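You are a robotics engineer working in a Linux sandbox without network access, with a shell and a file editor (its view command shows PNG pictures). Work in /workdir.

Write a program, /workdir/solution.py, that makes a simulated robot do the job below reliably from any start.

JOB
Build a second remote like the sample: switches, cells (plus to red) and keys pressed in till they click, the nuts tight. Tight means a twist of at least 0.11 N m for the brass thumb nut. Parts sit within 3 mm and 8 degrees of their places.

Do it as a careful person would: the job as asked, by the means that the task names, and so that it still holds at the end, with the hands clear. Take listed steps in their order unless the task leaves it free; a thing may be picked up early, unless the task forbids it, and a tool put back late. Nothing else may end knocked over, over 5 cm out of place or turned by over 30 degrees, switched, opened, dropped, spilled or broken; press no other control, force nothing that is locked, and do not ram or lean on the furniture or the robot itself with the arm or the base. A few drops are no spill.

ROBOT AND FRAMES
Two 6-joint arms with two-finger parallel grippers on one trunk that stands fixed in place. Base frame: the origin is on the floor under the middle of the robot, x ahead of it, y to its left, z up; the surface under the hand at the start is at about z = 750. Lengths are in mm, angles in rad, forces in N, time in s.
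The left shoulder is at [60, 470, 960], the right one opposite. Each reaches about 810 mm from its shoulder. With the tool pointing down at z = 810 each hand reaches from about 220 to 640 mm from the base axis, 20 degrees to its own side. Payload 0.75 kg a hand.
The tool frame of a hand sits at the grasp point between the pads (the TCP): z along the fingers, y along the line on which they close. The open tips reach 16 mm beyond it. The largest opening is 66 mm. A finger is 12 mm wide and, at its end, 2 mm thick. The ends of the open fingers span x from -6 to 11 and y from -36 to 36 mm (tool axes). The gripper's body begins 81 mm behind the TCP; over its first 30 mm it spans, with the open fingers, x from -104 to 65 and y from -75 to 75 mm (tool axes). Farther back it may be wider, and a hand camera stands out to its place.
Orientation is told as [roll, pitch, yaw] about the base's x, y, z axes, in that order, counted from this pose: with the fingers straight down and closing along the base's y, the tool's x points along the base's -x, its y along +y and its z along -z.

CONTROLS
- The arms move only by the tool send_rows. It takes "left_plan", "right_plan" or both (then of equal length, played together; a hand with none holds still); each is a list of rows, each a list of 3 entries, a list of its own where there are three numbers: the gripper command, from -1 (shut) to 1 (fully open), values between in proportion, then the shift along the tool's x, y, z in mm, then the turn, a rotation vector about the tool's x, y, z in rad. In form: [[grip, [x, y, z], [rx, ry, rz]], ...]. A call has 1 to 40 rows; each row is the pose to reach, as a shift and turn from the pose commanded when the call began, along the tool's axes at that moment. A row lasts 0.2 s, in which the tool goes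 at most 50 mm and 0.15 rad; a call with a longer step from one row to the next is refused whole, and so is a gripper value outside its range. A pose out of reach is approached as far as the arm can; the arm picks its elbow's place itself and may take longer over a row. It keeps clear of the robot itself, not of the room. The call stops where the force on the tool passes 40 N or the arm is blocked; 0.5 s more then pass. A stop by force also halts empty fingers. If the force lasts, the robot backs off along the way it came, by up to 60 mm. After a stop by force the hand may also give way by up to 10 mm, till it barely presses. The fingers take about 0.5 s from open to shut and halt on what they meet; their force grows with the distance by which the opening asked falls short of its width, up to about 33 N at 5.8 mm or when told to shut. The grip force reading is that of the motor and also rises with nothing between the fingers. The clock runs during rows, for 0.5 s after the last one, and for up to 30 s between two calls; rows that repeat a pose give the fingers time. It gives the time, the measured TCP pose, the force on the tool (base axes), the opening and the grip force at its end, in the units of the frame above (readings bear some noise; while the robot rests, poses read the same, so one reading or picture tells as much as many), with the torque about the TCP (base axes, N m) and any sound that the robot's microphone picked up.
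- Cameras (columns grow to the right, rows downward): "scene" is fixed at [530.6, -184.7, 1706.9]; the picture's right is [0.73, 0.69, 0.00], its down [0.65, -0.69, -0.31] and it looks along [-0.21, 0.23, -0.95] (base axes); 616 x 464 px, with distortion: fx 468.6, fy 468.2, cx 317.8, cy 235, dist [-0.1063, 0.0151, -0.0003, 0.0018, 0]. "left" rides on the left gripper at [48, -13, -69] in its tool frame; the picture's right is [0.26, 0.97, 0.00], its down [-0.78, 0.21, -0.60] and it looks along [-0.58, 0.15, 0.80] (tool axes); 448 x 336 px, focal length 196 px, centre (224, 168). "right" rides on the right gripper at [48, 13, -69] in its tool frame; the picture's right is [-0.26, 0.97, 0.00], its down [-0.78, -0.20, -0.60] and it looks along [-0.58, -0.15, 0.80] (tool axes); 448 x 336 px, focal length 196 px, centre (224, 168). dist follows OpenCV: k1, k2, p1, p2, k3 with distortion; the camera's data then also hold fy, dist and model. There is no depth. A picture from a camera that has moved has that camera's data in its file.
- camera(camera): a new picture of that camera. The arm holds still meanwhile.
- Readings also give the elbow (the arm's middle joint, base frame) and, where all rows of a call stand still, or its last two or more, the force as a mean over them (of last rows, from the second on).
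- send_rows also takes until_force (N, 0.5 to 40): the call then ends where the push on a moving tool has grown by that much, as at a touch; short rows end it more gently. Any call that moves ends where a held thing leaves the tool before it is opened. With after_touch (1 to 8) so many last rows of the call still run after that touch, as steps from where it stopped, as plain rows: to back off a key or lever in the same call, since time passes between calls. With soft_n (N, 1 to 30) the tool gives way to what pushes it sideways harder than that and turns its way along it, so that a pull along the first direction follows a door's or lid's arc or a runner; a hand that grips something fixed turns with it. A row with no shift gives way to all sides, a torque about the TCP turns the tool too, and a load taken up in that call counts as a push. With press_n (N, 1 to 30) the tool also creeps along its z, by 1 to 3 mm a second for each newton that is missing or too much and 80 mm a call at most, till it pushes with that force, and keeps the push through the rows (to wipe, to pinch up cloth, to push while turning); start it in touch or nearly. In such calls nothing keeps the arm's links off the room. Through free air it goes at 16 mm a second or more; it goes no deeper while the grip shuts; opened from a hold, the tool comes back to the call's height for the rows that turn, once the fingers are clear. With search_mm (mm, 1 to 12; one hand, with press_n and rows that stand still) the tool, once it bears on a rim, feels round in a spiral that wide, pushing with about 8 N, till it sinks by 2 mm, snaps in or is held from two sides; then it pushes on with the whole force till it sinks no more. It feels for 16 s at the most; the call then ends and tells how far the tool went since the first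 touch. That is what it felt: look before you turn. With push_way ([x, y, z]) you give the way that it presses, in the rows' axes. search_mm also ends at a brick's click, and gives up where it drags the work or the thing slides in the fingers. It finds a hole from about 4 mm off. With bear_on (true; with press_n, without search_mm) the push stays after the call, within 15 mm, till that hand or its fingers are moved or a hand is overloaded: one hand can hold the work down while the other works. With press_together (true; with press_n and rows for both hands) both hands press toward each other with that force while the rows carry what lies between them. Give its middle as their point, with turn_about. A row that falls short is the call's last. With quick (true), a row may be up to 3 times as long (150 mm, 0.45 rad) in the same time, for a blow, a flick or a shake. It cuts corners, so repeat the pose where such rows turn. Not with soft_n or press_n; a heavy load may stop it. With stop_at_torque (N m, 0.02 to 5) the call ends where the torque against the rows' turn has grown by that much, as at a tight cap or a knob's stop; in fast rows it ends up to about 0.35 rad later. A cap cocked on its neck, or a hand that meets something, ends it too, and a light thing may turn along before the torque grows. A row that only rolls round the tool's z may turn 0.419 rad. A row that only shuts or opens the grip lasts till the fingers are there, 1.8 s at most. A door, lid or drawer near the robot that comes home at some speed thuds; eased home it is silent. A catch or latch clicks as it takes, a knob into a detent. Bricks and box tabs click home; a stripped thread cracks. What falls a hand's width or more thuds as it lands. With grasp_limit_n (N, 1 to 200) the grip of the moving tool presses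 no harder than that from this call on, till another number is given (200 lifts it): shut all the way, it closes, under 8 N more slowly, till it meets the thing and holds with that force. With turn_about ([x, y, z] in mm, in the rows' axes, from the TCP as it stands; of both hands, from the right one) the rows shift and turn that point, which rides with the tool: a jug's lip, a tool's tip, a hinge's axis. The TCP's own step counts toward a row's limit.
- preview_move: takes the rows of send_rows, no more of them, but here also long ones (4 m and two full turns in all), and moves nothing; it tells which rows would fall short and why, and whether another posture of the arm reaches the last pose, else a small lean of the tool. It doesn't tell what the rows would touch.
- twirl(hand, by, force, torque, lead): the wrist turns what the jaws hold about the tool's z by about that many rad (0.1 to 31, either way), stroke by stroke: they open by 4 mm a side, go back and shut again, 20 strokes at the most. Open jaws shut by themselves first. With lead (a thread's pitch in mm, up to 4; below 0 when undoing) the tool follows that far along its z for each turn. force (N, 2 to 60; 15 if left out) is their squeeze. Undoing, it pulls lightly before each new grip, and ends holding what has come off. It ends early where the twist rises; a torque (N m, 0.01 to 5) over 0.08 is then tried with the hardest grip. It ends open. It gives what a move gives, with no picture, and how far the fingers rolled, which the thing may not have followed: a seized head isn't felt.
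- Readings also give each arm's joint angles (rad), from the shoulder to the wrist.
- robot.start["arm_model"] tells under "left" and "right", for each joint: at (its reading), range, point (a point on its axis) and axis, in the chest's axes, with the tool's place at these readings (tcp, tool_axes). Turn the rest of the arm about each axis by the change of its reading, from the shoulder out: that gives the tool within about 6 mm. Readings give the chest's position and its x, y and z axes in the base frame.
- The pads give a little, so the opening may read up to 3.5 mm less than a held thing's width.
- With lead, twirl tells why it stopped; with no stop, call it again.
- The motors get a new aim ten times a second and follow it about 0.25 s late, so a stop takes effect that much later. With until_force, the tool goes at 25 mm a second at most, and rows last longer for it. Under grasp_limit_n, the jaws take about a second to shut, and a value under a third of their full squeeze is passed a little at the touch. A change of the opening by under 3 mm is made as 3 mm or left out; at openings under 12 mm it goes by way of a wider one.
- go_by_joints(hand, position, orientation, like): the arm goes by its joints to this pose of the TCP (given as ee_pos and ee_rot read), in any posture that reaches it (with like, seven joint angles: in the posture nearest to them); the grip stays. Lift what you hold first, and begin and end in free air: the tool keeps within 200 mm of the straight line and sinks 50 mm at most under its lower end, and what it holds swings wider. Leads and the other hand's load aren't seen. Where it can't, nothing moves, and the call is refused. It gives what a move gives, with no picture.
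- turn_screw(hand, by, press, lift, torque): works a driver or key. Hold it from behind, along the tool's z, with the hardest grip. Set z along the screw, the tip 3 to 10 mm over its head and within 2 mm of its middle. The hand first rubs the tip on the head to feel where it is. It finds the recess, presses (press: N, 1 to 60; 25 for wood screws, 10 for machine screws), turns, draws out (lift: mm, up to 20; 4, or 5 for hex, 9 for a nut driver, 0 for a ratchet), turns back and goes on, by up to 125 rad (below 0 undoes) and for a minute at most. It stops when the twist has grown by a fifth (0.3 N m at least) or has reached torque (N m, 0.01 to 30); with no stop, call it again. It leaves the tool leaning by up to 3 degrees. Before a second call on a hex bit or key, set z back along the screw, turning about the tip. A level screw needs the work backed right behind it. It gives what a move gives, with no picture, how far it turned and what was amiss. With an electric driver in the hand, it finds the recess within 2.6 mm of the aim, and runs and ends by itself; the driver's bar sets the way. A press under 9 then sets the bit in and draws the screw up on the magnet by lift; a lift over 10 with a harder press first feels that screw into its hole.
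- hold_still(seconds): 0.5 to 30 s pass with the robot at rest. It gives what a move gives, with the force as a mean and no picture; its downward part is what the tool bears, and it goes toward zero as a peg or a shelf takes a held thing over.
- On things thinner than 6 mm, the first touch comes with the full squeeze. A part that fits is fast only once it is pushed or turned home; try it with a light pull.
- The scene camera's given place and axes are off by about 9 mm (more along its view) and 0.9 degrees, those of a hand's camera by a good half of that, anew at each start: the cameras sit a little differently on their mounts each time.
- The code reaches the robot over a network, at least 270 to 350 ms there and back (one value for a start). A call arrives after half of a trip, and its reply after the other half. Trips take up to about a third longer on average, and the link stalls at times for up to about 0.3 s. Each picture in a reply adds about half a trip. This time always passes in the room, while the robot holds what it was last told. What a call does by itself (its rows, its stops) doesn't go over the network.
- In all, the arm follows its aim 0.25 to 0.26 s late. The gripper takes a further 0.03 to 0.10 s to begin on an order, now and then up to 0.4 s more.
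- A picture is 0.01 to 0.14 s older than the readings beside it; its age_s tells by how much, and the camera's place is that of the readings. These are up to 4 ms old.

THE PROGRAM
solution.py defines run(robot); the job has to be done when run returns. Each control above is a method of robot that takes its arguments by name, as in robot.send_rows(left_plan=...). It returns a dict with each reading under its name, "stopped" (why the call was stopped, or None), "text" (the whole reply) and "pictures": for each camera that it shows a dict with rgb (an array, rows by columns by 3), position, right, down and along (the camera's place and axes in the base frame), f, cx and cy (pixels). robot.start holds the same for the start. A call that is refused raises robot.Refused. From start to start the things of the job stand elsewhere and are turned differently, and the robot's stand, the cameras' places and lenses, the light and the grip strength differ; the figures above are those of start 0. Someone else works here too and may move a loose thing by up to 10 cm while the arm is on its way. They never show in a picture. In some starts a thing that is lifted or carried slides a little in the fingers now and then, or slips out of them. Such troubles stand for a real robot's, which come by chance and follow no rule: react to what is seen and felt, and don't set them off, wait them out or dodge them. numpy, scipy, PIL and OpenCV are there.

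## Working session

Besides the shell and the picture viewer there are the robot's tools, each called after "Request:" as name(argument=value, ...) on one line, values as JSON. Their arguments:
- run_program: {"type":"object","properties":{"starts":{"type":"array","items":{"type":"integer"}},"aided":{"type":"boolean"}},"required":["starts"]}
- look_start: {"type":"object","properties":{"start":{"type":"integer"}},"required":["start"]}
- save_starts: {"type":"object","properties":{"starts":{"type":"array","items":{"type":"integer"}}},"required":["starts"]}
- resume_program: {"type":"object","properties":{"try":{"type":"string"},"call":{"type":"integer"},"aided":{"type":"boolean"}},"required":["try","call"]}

Start 0 reads:
t: 0.0
left_ee_pos: [316.9, 158.6, 1059.3]
left_ee_rot: [0.011, 0.009, 0.0]
left_ft_force: [-0.1, -0.3, 0.5]
left_ft_torque: [-0.01, 0.0, 0.0]
left_grip_width: 66.0
left_grasp_force: 0.0
left_joint angles: [0.881, 0.161, 0.0, 1.37, 0.0, 1.625, 0.88]
left_elbow: [128.0, 388.1, 1247.0]
right_ee_pos: [394.9, -136.8, 970.2]
right_ee_rot: [-0.009, 0.009, 0.0]
right_ft_force: [0.0, -0.4, -0.8]
right_ft_torque: [0.03, 0.03, 0.01]
right_grip_width: 66.0
right_grasp_force: 0.1
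right_joint angles: [0.784, 0.424, 0.0, 1.278, 0.0, 1.454, 0.782]
right_elbow: [185.8, -345.0, 1209.0]
chest position: [-0.1, -0.2, 959.9]
chest axes: [[1.0, -0.0002, 0.0], [0.0002, 1.0, 0.0], [0.0, 0.0, 1.0]]
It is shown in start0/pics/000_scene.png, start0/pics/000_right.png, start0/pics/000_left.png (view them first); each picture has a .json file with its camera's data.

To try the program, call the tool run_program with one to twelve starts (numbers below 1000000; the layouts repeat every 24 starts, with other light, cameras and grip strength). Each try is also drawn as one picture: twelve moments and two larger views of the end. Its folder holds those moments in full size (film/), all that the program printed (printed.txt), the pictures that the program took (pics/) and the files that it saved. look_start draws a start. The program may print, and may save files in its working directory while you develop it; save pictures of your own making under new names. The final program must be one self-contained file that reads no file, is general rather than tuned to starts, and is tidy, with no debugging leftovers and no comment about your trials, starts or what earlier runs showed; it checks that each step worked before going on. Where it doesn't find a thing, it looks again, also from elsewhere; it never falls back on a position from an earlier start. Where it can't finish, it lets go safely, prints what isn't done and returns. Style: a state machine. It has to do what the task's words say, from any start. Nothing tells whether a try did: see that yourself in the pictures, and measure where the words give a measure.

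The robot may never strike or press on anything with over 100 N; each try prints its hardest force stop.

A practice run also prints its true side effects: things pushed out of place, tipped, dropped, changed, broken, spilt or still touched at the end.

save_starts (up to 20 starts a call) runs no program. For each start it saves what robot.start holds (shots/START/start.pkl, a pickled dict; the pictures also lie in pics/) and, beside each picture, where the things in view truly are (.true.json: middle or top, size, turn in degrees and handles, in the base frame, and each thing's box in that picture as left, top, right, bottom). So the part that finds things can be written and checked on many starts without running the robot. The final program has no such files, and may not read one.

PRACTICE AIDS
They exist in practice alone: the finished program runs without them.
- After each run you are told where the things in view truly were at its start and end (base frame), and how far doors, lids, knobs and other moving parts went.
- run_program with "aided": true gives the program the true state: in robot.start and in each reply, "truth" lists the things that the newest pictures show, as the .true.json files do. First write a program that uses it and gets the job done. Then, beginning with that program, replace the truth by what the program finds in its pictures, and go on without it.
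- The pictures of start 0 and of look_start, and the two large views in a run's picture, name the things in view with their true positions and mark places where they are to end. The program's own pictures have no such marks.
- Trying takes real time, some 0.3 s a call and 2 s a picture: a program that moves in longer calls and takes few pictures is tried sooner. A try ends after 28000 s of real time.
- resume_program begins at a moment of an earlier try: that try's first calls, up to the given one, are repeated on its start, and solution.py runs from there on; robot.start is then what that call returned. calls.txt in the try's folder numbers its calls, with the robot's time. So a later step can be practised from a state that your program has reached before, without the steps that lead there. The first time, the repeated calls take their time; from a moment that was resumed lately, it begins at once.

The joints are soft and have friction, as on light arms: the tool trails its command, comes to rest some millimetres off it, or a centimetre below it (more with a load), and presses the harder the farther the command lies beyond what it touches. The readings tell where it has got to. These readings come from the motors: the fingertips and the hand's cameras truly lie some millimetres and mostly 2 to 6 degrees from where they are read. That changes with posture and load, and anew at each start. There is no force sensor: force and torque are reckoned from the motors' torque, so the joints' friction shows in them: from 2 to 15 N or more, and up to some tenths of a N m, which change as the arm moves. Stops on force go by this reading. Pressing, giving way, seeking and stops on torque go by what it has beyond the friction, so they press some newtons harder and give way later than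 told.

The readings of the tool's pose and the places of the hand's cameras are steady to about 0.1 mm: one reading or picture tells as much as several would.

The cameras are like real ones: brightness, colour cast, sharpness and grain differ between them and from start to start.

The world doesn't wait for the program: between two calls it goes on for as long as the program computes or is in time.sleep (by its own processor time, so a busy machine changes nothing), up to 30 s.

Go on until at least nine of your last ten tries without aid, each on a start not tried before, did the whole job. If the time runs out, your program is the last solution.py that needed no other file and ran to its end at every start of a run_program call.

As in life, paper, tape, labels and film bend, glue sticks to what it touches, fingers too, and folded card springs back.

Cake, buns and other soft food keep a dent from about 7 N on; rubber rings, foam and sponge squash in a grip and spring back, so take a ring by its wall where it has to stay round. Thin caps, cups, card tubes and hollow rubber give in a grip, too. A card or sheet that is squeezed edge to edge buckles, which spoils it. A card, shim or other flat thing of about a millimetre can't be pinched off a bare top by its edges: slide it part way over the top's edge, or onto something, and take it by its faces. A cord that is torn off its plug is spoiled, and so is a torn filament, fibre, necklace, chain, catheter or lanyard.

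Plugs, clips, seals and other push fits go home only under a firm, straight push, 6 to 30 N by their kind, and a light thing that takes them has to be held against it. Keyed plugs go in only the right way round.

```bash
cd /workdir; ls -laR . | head -50; cat start0/pics/*.json; nproc; free -g; python3 -c "import cv2, scipy, numpy; print(cv2.__version__, scipy.__version__, numpy.__version__)"; pip list 2>/dev/null
```

```text
.:
total 16
drwxr-xr-x  4 agent agent 4096 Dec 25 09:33 .
drwxr-xr-x 22 root  root  4096 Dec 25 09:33 ..
drwxr-xr-x  2 agent agent 4096 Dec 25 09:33 pics
drwxr-xr-x  3 agent agent 4096 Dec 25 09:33 start0

./pics:
total 8
drwxr-xr-x 2 agent agent 4096 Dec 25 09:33 .
drwxr-xr-x 4 agent agent 4096 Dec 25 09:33 ..

./start0:
total 12
drwxr-xr-x 3 agent agent 4096 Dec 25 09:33 .
drwxr-xr-x 4 agent agent 4096 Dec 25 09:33 ..
drwxr-xr-x 2 agent agent 4096 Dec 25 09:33 pics

./start0/pics:
total 912
drwxr-xr-x 2 agent agent   4096 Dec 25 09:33 .
drwxr-xr-x 3 agent agent   4096 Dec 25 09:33 ..
-rw-r--r-- 1 agent agent    195 Jan  1  1970 000_left.json
-rw-r--r-- 1 agent agent 239383 Jan  1  1970 000_left.png
-rw-r--r-- 1 agent agent    198 Jan  1  1970 000_right.json
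-rw-r--r-- 1 agent agent 214979 Jan  1  1970 000_right.png
-rw-r--r-- 1 agent agent    275 Jan  1  1970 000_scene.json
-rw-r--r-- 1 agent agent 451919 Jan  1  1970 000_scene.png
{"position": [268.4, 145.3, 1129.6], "right": [-0.2557, 0.9667, 0.0117], "down": [0.7801, 0.1991, 0.5931], "along": [0.571, 0.1608, -0.8051], "f": 195.6, "cx": 224.0, "cy": 168.0, "age_s": 0.022}{"position": [347.8, -122.5, 1040.4], "right": [0.2555, 0.9667, -0.011], "down": [0.7806, -0.1996, 0.5923], "along": [0.5704, -0.1599, -0.8056], "f": 195.6, "cx": 224.0, "cy": 168.0, "age_s": 0.034}{"position": [530.6, -184.7, 1706.9], "right": [0.7265, 0.6871, 0.0], "down": [0.6528, -0.6902, -0.3121], "along": [-0.2144, 0.2267, -0.9501], "f": 468.6, "cx": 317.8, "cy": 235.0, "fy": 468.2, "dist": [-0.1063, 0.0151, -0.0003, 0.0018, 0], "model": "radial", "age_s": 0.069}2
               total        used        free      shared  buff/cache   available
Mem:               3           0           3           0           0           3
Swap:              0           0           0
4.12.0 1.16.1 2.3.5
```

View /workdir/start0/pics/000_scene.png

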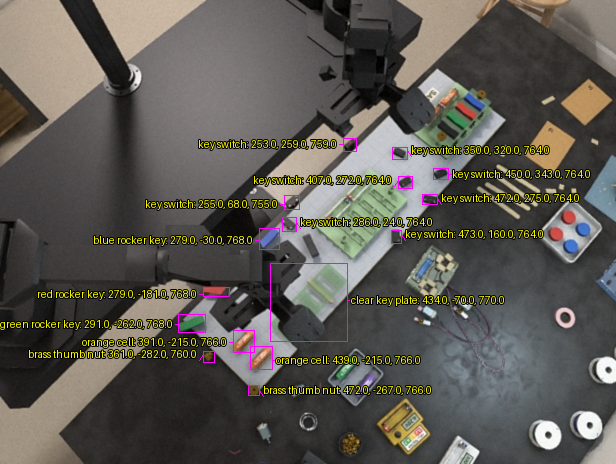

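View /workdir/start0/pics/000_right.png

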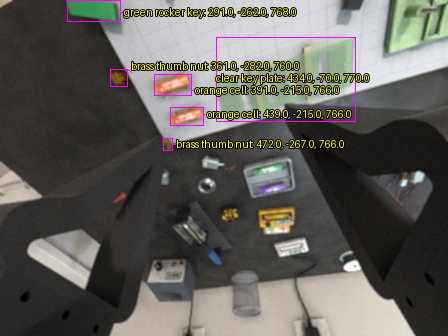

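View /workdir/start0/pics/000_left.png

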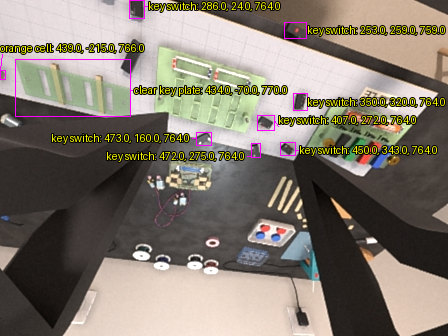

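Request:
save_starts(starts=[0,1,2,3,4,5,6,7,8,9,10,11])

```text
shots/0: start.pkl, pics/000_scene.true.json, pics/000_right.true.json, pics/000_left.true.json
shots/1: start.pkl, pics/000_scene.true.json, pics/000_right.true.json, pics/000_left.true.json
shots/2: start.pkl, pics/000_scene.true.json, pics/000_right.true.json, pics/000_left.true.json
shots/3: start.pkl, pics/000_scene.true.json, pics/000_right.true.json, pics/000_left.true.json
shots/4: start.pkl, pics/000_scene.true.json, pics/000_right.true.json, pics/000_left.true.json
shots/5: start.pkl, pics/000_scene.true.json, pics/000_right.true.json, pics/000_left.true.json
shots/6: start.pkl, pics/000_scene.true.json, pics/000_right.true.json, pics/000_left.true.json
shots/7: start.pkl, pics/000_scene.true.json, pics/000_right.true.json, pics/000_left.true.json
shots/8: start.pkl, pics/000_scene.true.json, pics/000_right.true.json, pics/000_left.true.json
shots/9: start.pkl, pics/000_scene.true.json, pics/000_right.true.json, pics/000_left.true.json
shots/10: start.pkl, pics/000_scene.true.json, pics/000_right.true.json, pics/000_left.true.json
shots/11: start.pkl, pics/000_scene.true.json, pics/000_right.true.json, pics/000_left.true.json
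```

Request:
look_start(start=1)

```text
t: 0.0
left_ee_pos: [387.0, 158.3, 970.6]
left_ee_rot: [0.009, 0.009, -0.002]
left_ft_force: [0.1, 0.3, -0.2]
left_ft_torque: [0.01, -0.06, -0.03]
left_grip_width: 66.0
left_grasp_force: 0.0
left_joint angles: [0.763, 0.351, 0.0, 1.391, 0.0, 1.414, 0.759]
left_elbow: [175.0, 360.0, 1221.1]
right_ee_pos: [324.3, -141.4, 1001.2]
right_ee_rot: [-0.01, 0.009, 0.0]
right_ft_force: [-0.1, -0.5, -0.5]
right_ft_torque: [0.0, -0.03, -0.03]
right_grip_width: 66.0
right_grasp_force: 0.0
right_joint angles: [0.894, 0.232, 0.0, 1.464, 0.002, 1.461, 0.892]
right_elbow: [140.0, -371.1, 1237.9]
chest position: [-0.1, -0.0, 960.1]
chest axes: [[1.0, 0.0, 0.0], [0.0, 1.0, 0.0], [0.0, 0.0, 1.0]]
pictures: runs/002_start1/pics/000_scene.png, runs/002_start1/pics/000_right.png, runs/002_start1/pics/000_left.png
```

```bash
cd /workdir; ls -R shots/0; for f in shots/0/pics/*.true.json; do echo $f; cat $f; echo; done; python3 -c "
import pickle
d=pickle.load(open('shots/0/start.pkl','rb'))
for k,v in d.items():
    if k=='pictures':
        for c,p in v.items(): print(c,{a:(b if a!='rgb' else b.shape) for a,b in p.items()})
    else: print(k,v)
"
```

```text
shots/0:
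pics
start.pkl

shots/0/pics:
000_left.json
000_left.png
000_left.true.json
000_right.json
000_right.png
000_right.true.json
000_scene.json
000_scene.png
000_scene.true.json
shots/0/pics/000_left.true.json
{"time_s": 0.0, "things": [{"name": "clear key plate", "centre": [434.0, -70.0, 770.0], "size": [172.0, 56.0, 5.0], "yaw": -90.0, "tilt": 0, "foot_top_z": [768.0, 773.0], "box": [16, 59, 130, 116]}, {"name": "key switch", "centre": [286.0, 24.0, 764.0], "size": [10.0, 28.0, 18.0], "yaw": 84.0, "tilt": 90, "foot_top_z": [759.0, 769.0], "box": [129, 0, 144, 18]}, {"name": "key switch", "centre": [255.0, 68.0, 755.0], "size": [10.0, 28.0, 18.0], "yaw": 164.0, "tilt": 90, "foot_top_z": [750.0, 760.0]}, {"name": "key switch", "centre": [472.0, 275.0, 764.0], "size": [10.0, 28.0, 18.0], "yaw": 28.0, "tilt": 90, "foot_top_z": [759.0, 769.0], "box": [251, 143, 260, 157]}, {"name": "key switch", "centre": [350.0, 320.0, 764.0], "size": [10.0, 28.0, 18.0], "yaw": -63.0, "tilt": 90, "foot_top_z": [759.0, 769.0], "box": [293, 93, 307, 110]}, {"name": "key switch", "centre": [473.0, 160.0, 764.0], "size": [10.0, 28.0, 18.0], "yaw": -38.0, "tilt": 90, "foot_top_z": [759.0, 769.0], "box": [196, 132, 211, 145]}, {"name": "key switch", "centre": [450.0, 343.0, 764.0], "size": [10.0, 28.0, 18.0], "yaw": -15.0, "tilt": 90, "foot_top_z": [759.0, 769.0], "box": [280, 142, 295, 155]}, {"name": "key switch", "centre": [253.0, 259.0, 759.0], "size": [10.0, 28.0, 18.0], "yaw": 174.0, "tilt": 0, "foot_top_z": [750.0, 768.0], "box": [284, 22, 306, 38]}, {"name": "key switch", "centre": [407.0, 272.0, 764.0], "size": [10.0, 28.0, 18.0], "yaw": 160.0, "tilt": 90, "foot_top_z": [759.0, 769.0], "box": [257, 115, 274, 130]}, {"name": "orange cell", "centre": [439.0, -215.0, 766.0], "size": [50.0, 14.0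, 14.0], "yaw": -90.0, "tilt": 11, "foot_top_z": [758.0, 774.0], "box": [0, 70, 5, 79]}, {"name": "orange cell", "centre": [391.0, -215.0, 766.0], "size": [50.0, 14.0, 14.0], "yaw": -90.0, "tilt": 11, "foot_top_z": [758.0, 774.0]}, {"name": "brass thumb nut", "centre": [361.0, -282.0, 760.0], "size": [20.0, 19.0, 14.0], "yaw": -1.0, "tilt": 90, "foot_top_z": [747.0, 772.0]}, {"name": "brass thumb nut", "centre": [472.0, -267.0, 766.0], "size": [20.0, 19.0, 14.0], "yaw": -160.0, "tilt": 0, "foot_top_z": [759.0, 773.0]}, {"name": "blue rocker key", "centre": [279.0, -30.0, 768.0], "size": [16.0, 50.0, 17.0], "yaw": 1.0, "tilt": 0, "foot_top_z": [759.0, 776.0]}, {"name": "red rocker key", "centre": [279.0, -181.0, 768.0], "size": [16.0, 50.0, 17.0], "yaw": -55.0, "tilt": 0, "foot_top_z": [759.0, 776.0]}, {"name": "green rocker key", "centre": [291.0, -262.0, 768.0], "size": [16.0, 50.0, 17.0], "yaw": 156.0, "tilt": 0, "foot_top_z": [759.0, 776.0]}]}
shots/0/pics/000_right.true.json
{"time_s": 0.0, "things": [{"name": "clear key plate", "centre": [434.0, -70.0, 770.0], "size": [172.0, 56.0, 5.0], "yaw": -90.0, "tilt": 0, "foot_top_z": [768.0, 773.0], "box": [217, 37, 355, 121]}, {"name": "key switch", "centre": [286.0, 24.0, 764.0], "size": [10.0, 28.0, 18.0], "yaw": 84.0, "tilt": 90, "foot_top_z": [759.0, 769.0]}, {"name": "key switch", "centre": [255.0, 68.0, 755.0], "size": [10.0, 28.0, 18.0], "yaw": 164.0, "tilt": 90, "foot_top_z": [750.0, 760.0]}, {"name": "key switch", "centre": [472.0, 275.0, 764.0], "size": [10.0, 28.0, 18.0], "yaw": 28.0, "tilt": 90, "foot_top_z": [759.0, 769.0]}, {"name": "key switch", "centre": [350.0, 320.0, 764.0], "size": [10.0, 28.0, 18.0], "yaw": -63.0, "tilt": 90, "foot_top_z": [759.0, 769.0]}, {"name": "key switch", "centre": [473.0, 160.0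, 764.0], "size": [10.0, 28.0, 18.0], "yaw": -38.0, "tilt": 90, "foot_top_z": [759.0, 769.0]}, {"name": "key switch", "centre": [450.0, 343.0, 764.0], "size": [10.0, 28.0, 18.0], "yaw": -15.0, "tilt": 90, "foot_top_z": [759.0, 769.0]}, {"name": "key switch", "centre": [253.0, 259.0, 759.0], "size": [10.0, 28.0, 18.0], "yaw": 174.0, "tilt": 0, "foot_top_z": [750.0, 768.0]}, {"name": "key switch", "centre": [407.0, 272.0, 764.0], "size": [10.0, 28.0, 18.0], "yaw": 160.0, "tilt": 90, "foot_top_z": [759.0, 769.0]}, {"name": "orange cell", "centre": [439.0, -215.0, 766.0], "size": [50.0, 14.0, 14.0], "yaw": -90.0, "tilt": 11, "foot_top_z": [758.0, 774.0], "box": [170, 107, 203, 125]}, {"name": "orange cell", "centre": [391.0, -215.0, 766.0], "size": [50.0, 14.0, 14.0], "yaw": -90.0, "tilt": 11, "foot_top_z": [758.0, 774.0], "box": [154, 74, 191, 95]}, {"name": "brass thumb nut", "centre": [361.0, -282.0, 760.0], "size": [20.0, 19.0, 14.0], "yaw": -1.0, "tilt": 90, "foot_top_z": [747.0, 772.0], "box": [110, 69, 127, 86]}, {"name": "brass thumb nut", "centre": [472.0, -267.0, 766.0], "size": [20.0, 19.0, 14.0], "yaw": -160.0, "tilt": 0, "foot_top_z": [759.0, 773.0], "box": [163, 138, 172, 150]}, {"name": "blue rocker key", "centre": [279.0, -30.0, 768.0], "size": [16.0, 50.0, 17.0], "yaw": 1.0, "tilt": 0, "foot_top_z": [759.0, 776.0]}, {"name": "red rocker key", "centre": [279.0, -181.0, 768.0], "size": [16.0, 50.0, 17.0], "yaw": -55.0, "tilt": 0, "foot_top_z": [759.0, 776.0]}, {"name": "green rocker key", "centre": [291.0, -262.0, 768.0], "size": [16.0, 50.0, 17.0], "yaw": 156.0, "tilt": 0, "foot_top_z": [759.0, 776.0], "box": [67, 0, 120, 21]}]}
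shots/0/pics/000_scene.true.json
{"time_s": 0.0, "things": [{"name": "clear key plate", "centre": [434.0, -70.0, 770.0], "size": [172.0, 56.0, 5.0], "yaw": -90.0, "tilt": 0, "foot_top_z": [768.0, 773.0], "box": [271, 263, 347, 344]}, {"name": "key switch", "centre": [286.0, 24.0, 764.0], "size": [10.0, 28.0, 18.0], "yaw": 84.0, "tilt": 90, "foot_top_z": [759.0, 769.0], "box": [282, 217, 296, 231]}, {"name": "key switch", "centre": [255.0, 68.0, 755.0], "size": [10.0, 28.0, 18.0], "yaw": 164.0, "tilt": 90, "foot_top_z": [750.0, 760.0], "box": [284, 195, 299, 209]}, {"name": "key switch", "centre": [472.0, 275.0, 764.0], "size": [10.0, 28.0, 18.0], "yaw": 28.0, "tilt": 90, "foot_top_z": [759.0, 769.0], "box": [422, 194, 437, 204]}, {"name": "key switch", "centre": [350.0, 320.0, 764.0], "size": [10.0, 28.0, 18.0], "yaw": -63.0, "tilt": 90, "foot_top_z": [759.0, 769.0], "box": [392, 147, 407, 159]}, {"name": "key switch", "centre": [473.0, 160.0, 764.0], "size": [10.0, 28.0, 18.0], "yaw": -38.0, "tilt": 90, "foot_top_z": [759.0, 769.0], "box": [391, 230, 401, 243]}, {"name": "key switch", "centre": [450.0, 343.0, 764.0], "size": [10.0, 28.0, 18.0], "yaw": -15.0, "tilt": 90, "foot_top_z": [759.0, 769.0], "box": [433, 168, 448, 179]}, {"name": "key switch", "centre": [253.0, 259.0, 759.0], "size": [10.0, 28.0, 18.0], "yaw": 174.0, "tilt": 0, "foot_top_z": [750.0, 768.0], "box": [343, 138, 356, 151]}, {"name": "key switch", "centre": [407.0, 272.0, 764.0], "size": [10.0, 28.0, 18.0], "yaw": 160.0, "tilt": 90, "foot_top_z": [759.0, 769.0], "box": [398, 176, 412, 188]}, {"name": "orange cell", "centre": [439.0, -215.0, 766.0], "size": [50.0, 14.0, 14.0], "yaw": -90.0, "tilt": 11, "foot_top_z": [758.0, 774.0], "box": [250, 346, 272, 369]}, {"name": "orange cell", "centre": [391.0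, -215.0, 766.0], "size": [50.0, 14.0, 14.0], "yaw": -90.0, "tilt": 11, "foot_top_z": [758.0, 774.0], "box": [233, 330, 254, 352]}, {"name": "brass thumb nut", "centre": [361.0, -282.0, 760.0], "size": [20.0, 19.0, 14.0], "yaw": -1.0, "tilt": 90, "foot_top_z": [747.0, 772.0], "box": [203, 351, 214, 362]}, {"name": "brass thumb nut", "centre": [472.0, -267.0, 766.0], "size": [20.0, 19.0, 14.0], "yaw": -160.0, "tilt": 0, "foot_top_z": [759.0, 773.0], "box": [248, 385, 259, 395]}, {"name": "blue rocker key", "centre": [279.0, -30.0, 768.0], "size": [16.0, 50.0, 17.0], "yaw": 1.0, "tilt": 0, "foot_top_z": [759.0, 776.0], "box": [259, 228, 279, 249]}, {"name": "red rocker key", "centre": [279.0, -181.0, 768.0], "size": [16.0, 50.0, 17.0], "yaw": -55.0, "tilt": 0, "foot_top_z": [759.0, 776.0], "box": [203, 287, 229, 296]}, {"name": "green rocker key", "centre": [291.0, -262.0, 768.0], "size": [16.0, 50.0, 17.0], "yaw": 156.0, "tilt": 0, "foot_top_z": [759.0, 776.0], "box": [178, 314, 205, 332]}]}
stopped None
text t: 0.0
left_ee_pos: [316.9, 158.6, 1059.3]
left_ee_rot: [0.011, 0.009, 0.0]
left_ft_force: [-0.1, -0.3, 0.5]
left_ft_torque: [-0.01, 0.0, 0.0]
left_grip_width: 66.0
left_grasp_force: 0.0
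left_joint angles: [0.881, 0.161, 0.0, 1.37, 0.0, 1.625, 0.88]
left_elbow: [128.0, 388.1, 1247.0]
right_ee_pos: [394.9, -136.8, 970.2]
right_ee_rot: [-0.009, 0.009, 0.0]
right_ft_force: [0.0, -0.4, -0.8]
right_ft_torque: [0.03, 0.03, 0.01]
right_grip_width: 66.0
right_grasp_force: 0.1
right_joint angles: [0.784, 0.424, 0.0, 1.278, 0.0, 1.454, 0.782]
right_elbow: [185.8, -345.0, 1209.0]
chest position: [-0.1, -0.2, 959.9]
chest axes: [[1.0, -0.0002, 0.0], [0.0002, 1.0, 0.0], [0.0, 0.0, 1.0]]
t 0.0
left_ee_pos [316.9, 158.6, 1059.3]
left_ee_rot [0.011, 0.009, 0.0]
left_ft_force [-0.1, -0.3, 0.5]
left_ft_torque [-0.01, 0.0, 0.0]
left_grip_width 66.0
left_grasp_force 0.0
left_joint angles [0.881, 0.161, 0.0, 1.37, 0.0, 1.625, 0.88]
left_elbow [128.0, 388.1, 1247.0]
right_ee_pos [394.9, -136.8, 970.2]
right_ee_rot [-0.009, 0.009, 0.0]
right_ft_force [0.0, -0.4, -0.8]
right_ft_torque [0.03, 0.03, 0.01]
right_grip_width 66.0
right_grasp_force 0.1
right_joint angles [0.784, 0.424, 0.0, 1.278, 0.0, 1.454, 0.782]
right_elbow [185.8, -345.0, 1209.0]
chest position [-0.1, -0.2, 959.9]
chest axes [[1.0, -0.0002, 0.0], [0.0002, 1.0, 0.0], [0.0, 0.0, 1.0]]
scene {'position': array([ 530.6, -184.7, 1706.9]), 'right': array([0.7265, 0.6871, 0.    ]), 'down': array([ 0.6528, -0.6902, -0.3121]), 'along': array([-0.2144,  0.2267, -0.9501]), 'f': 468.6, 'cx': 317.8, 'cy': 235.0, 'fy': 468.2, 'dist': array([-0.1063,  0.0151, -0.0003,  0.0018,  0.    ]), 'model': 'radial', 'age_s': 0.069, 'rgb': (464, 616, 3)}
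right {'position': array([ 347.8, -122.5, 1040.4]), 'right': array([ 0.2555,  0.9667, -0.011 ]), 'down': array([ 0.7806, -0.1996,  0.5923]), 'along': array([ 0.5704, -0.1599, -0.8056]), 'f': 195.6, 'cx': 224.0, 'cy': 168.0, 'age_s': 0.034, 'rgb': (336, 448, 3)}
left {'position': array([ 268.4,  145.3, 1129.6]), 'right': array([-0.2557,  0.9667,  0.0117]), 'down': array([0.7801, 0.1991, 0.5931]), 'along': array([ 0.571 ,  0.1608, -0.8051]), 'f': 195.6, 'cx': 224.0, 'cy': 168.0, 'age_s': 0.022, 'rgb': (336, 448, 3)}
arm_model {'left': {'at': [0.88104, 0.16005, 0.00017, 1.36939, 0.00035, 1.62577, 0.88017], 'range': [[-3.05433, 3.05433], [-1.81514, 1.22173], [0.0, 0.0], [0.03491, 3.10669], [-3.05433, 3.05433], [-1.8326, 2.19911], [-3.05433, 3.05433]], 'point': [[60.0, 470.0, -48.0], [60.0, 470.0, 0.0], [60.0, 470.0, 0.0], [127.8, 387.8, 286.7], [255.0, 233.6, 295.0], [318.6, 156.5, 299.1], [317.7, 157.6, 194.4]], 'axis': [[0.0, 0.0, -1.0], [0.7714, 0.6364, 0.0], [0.0, 0.0, 0.0], [0.7714, 0.6364, 0.0], [-0.6358, 0.7707, -0.0414], [0.7714, 0.6364, -0.0003], [0.0088, -0.0102, 0.9999]], 'slides': [False, False, False, False, False, False, False], 'tcp': [316.9, 158.6, 99.4], 'tool_axes': [[-1.0, 0.0, 0.008], [0.0001, 0.9999, 0.0102], [-0.008, 0.0102, -0.9999]]}, 'right': {'at': [0.78278, 0.42394, 0.0, 1.27723, 0.00035, 1.45403, 0.78121], 'range': [[-3.05433, 3.05433], [-1.81514, 1.22173], [0.0, 0.0], [0.03491, 3.10669], [-3.05433, 3.05433], [-1.8326, 2.19911], [-3.05433, 3.05433]], 'point': [[60.0, -470.0, -48.1], [60.0, -470.0, 0.0], [60.0, -470.0, 0.0], [186.0, -344.7, 248.9], [326.5, -204.8, 222.9], [396.8, -134.9, 209.9], [395.8, -135.9, 105.2]], 'axis': [[0.0, 0.0, 1.0], [-0.7053, 0.7089, 0.0], [0.0, 0.0, 0.0], [-0.7053, 0.7089, 0.0], [0.7029, 0.6993, -0.13], [-0.7053, 0.7089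, 0.0004], [-0.0099, -0.0093, -0.9999]], 'slides': [False, False, False, False, False, False, False], 'tcp': [394.9, -136.7, 10.2], 'tool_axes': [[-1.0, -0.0008, 0.0091], [-0.0009, 1.0, -0.0093], [-0.0091, -0.0093, -0.9999]]}}
```

View /workdir/runs/002_start1/pics/000_scene.png

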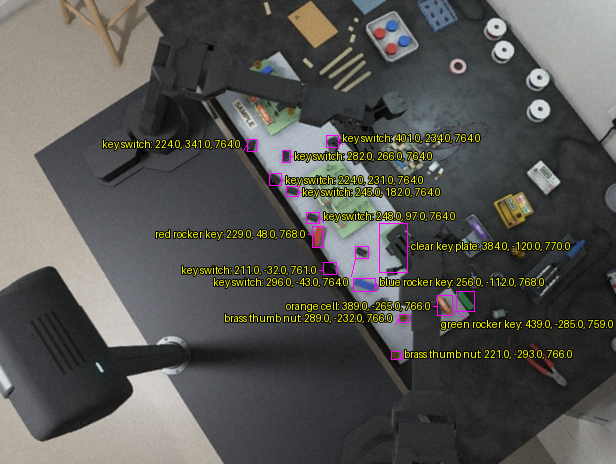

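```bash
cd /workdir; mkdir -p tmp; cat > tmp/v0.py <<'E'
import pickle,numpy as np,cv2
from PIL import Image
ims=[]
for s in range(12):
    d=pickle.load(open(f'shots/{s}/start.pkl','rb'))
    ims.append(d['pictures']['scene']['rgb'] if 'pictures' in d else d['scene']['rgb'])
Image.fromarray(np.vstack([np.hstack(ims[i*3:i*3+3]) for i in range(4)])).save('tmp/a.png')
d=pickle.load(open(f'shots/0/start.pkl','rb'))
print(d.keys())
E
python3 tmp/v0.py
```

```text
dict_keys(['stopped', 'text', 't', 'left_ee_pos', 'left_ee_rot', 'left_ft_force', 'left_ft_torque', 'left_grip_width', 'left_grasp_force', 'left_joint angles', 'left_elbow', 'right_ee_pos', 'right_ee_rot', 'right_ft_force', 'right_ft_torque', 'right_grip_width', 'right_grasp_force', 'right_joint angles', 'right_elbow', 'chest position', 'chest axes', 'pictures', 'arm_model'])
```

View /workdir/tmp/a.png

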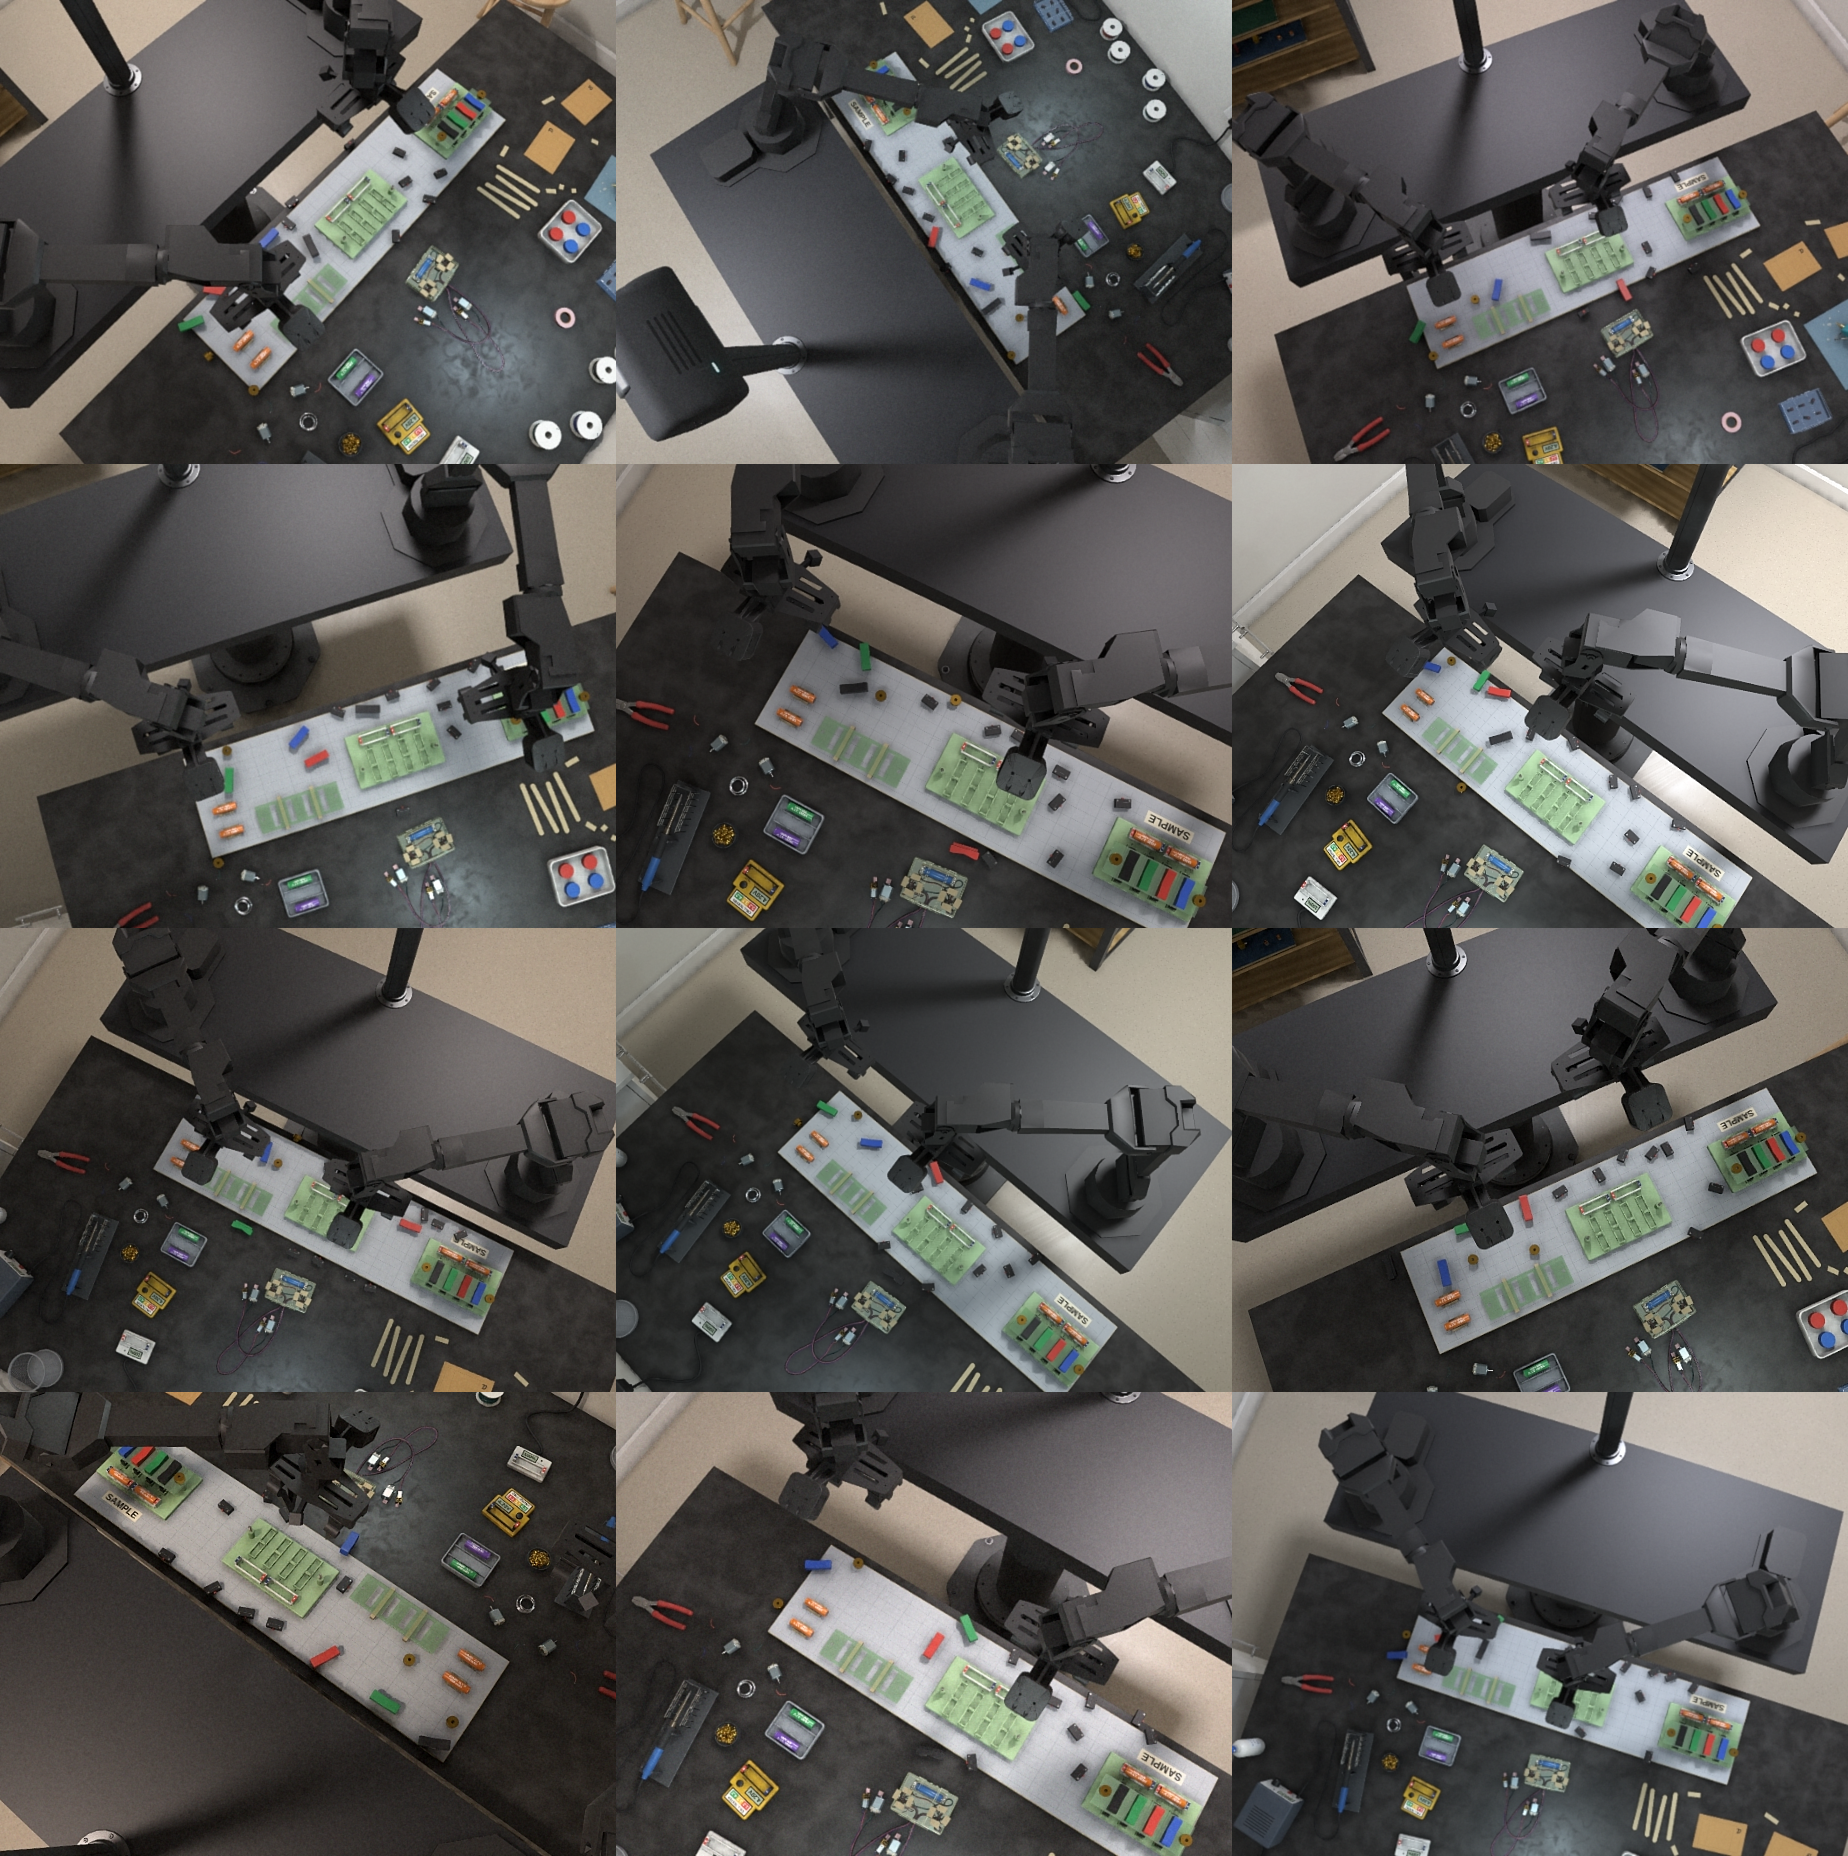

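Request:
save_starts(starts=[12,13,14,15,16,17,18,19,20,21,22,23])

```text
shots/12: start.pkl, pics/000_scene.true.json, pics/000_right.true.json, pics/000_left.true.json
shots/13: start.pkl, pics/000_scene.true.json, pics/000_right.true.json, pics/000_left.true.json
shots/14: start.pkl, pics/000_scene.true.json, pics/000_right.true.json, pics/000_left.true.json
shots/15: start.pkl, pics/000_scene.true.json, pics/000_right.true.json, pics/000_left.true.json
shots/16: start.pkl, pics/000_scene.true.json, pics/000_right.true.json, pics/000_left.true.json
shots/17: start.pkl, pics/000_scene.true.json, pics/000_right.true.json, pics/000_left.true.json
shots/18: start.pkl, pics/000_scene.true.json, pics/000_right.true.json, pics/000_left.true.json
shots/19: start.pkl, pics/000_scene.true.json, pics/000_right.true.json, pics/000_left.true.json
shots/20: start.pkl, pics/000_scene.true.json, pics/000_right.true.json, pics/000_left.true.json
shots/21: start.pkl, pics/000_scene.true.json, pics/000_right.true.json, pics/000_left.true.json
shots/22: start.pkl, pics/000_scene.true.json, pics/000_right.true.json, pics/000_left.true.json
shots/23: start.pkl, pics/000_scene.true.json, pics/000_right.true.json, pics/000_left.true.json
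```

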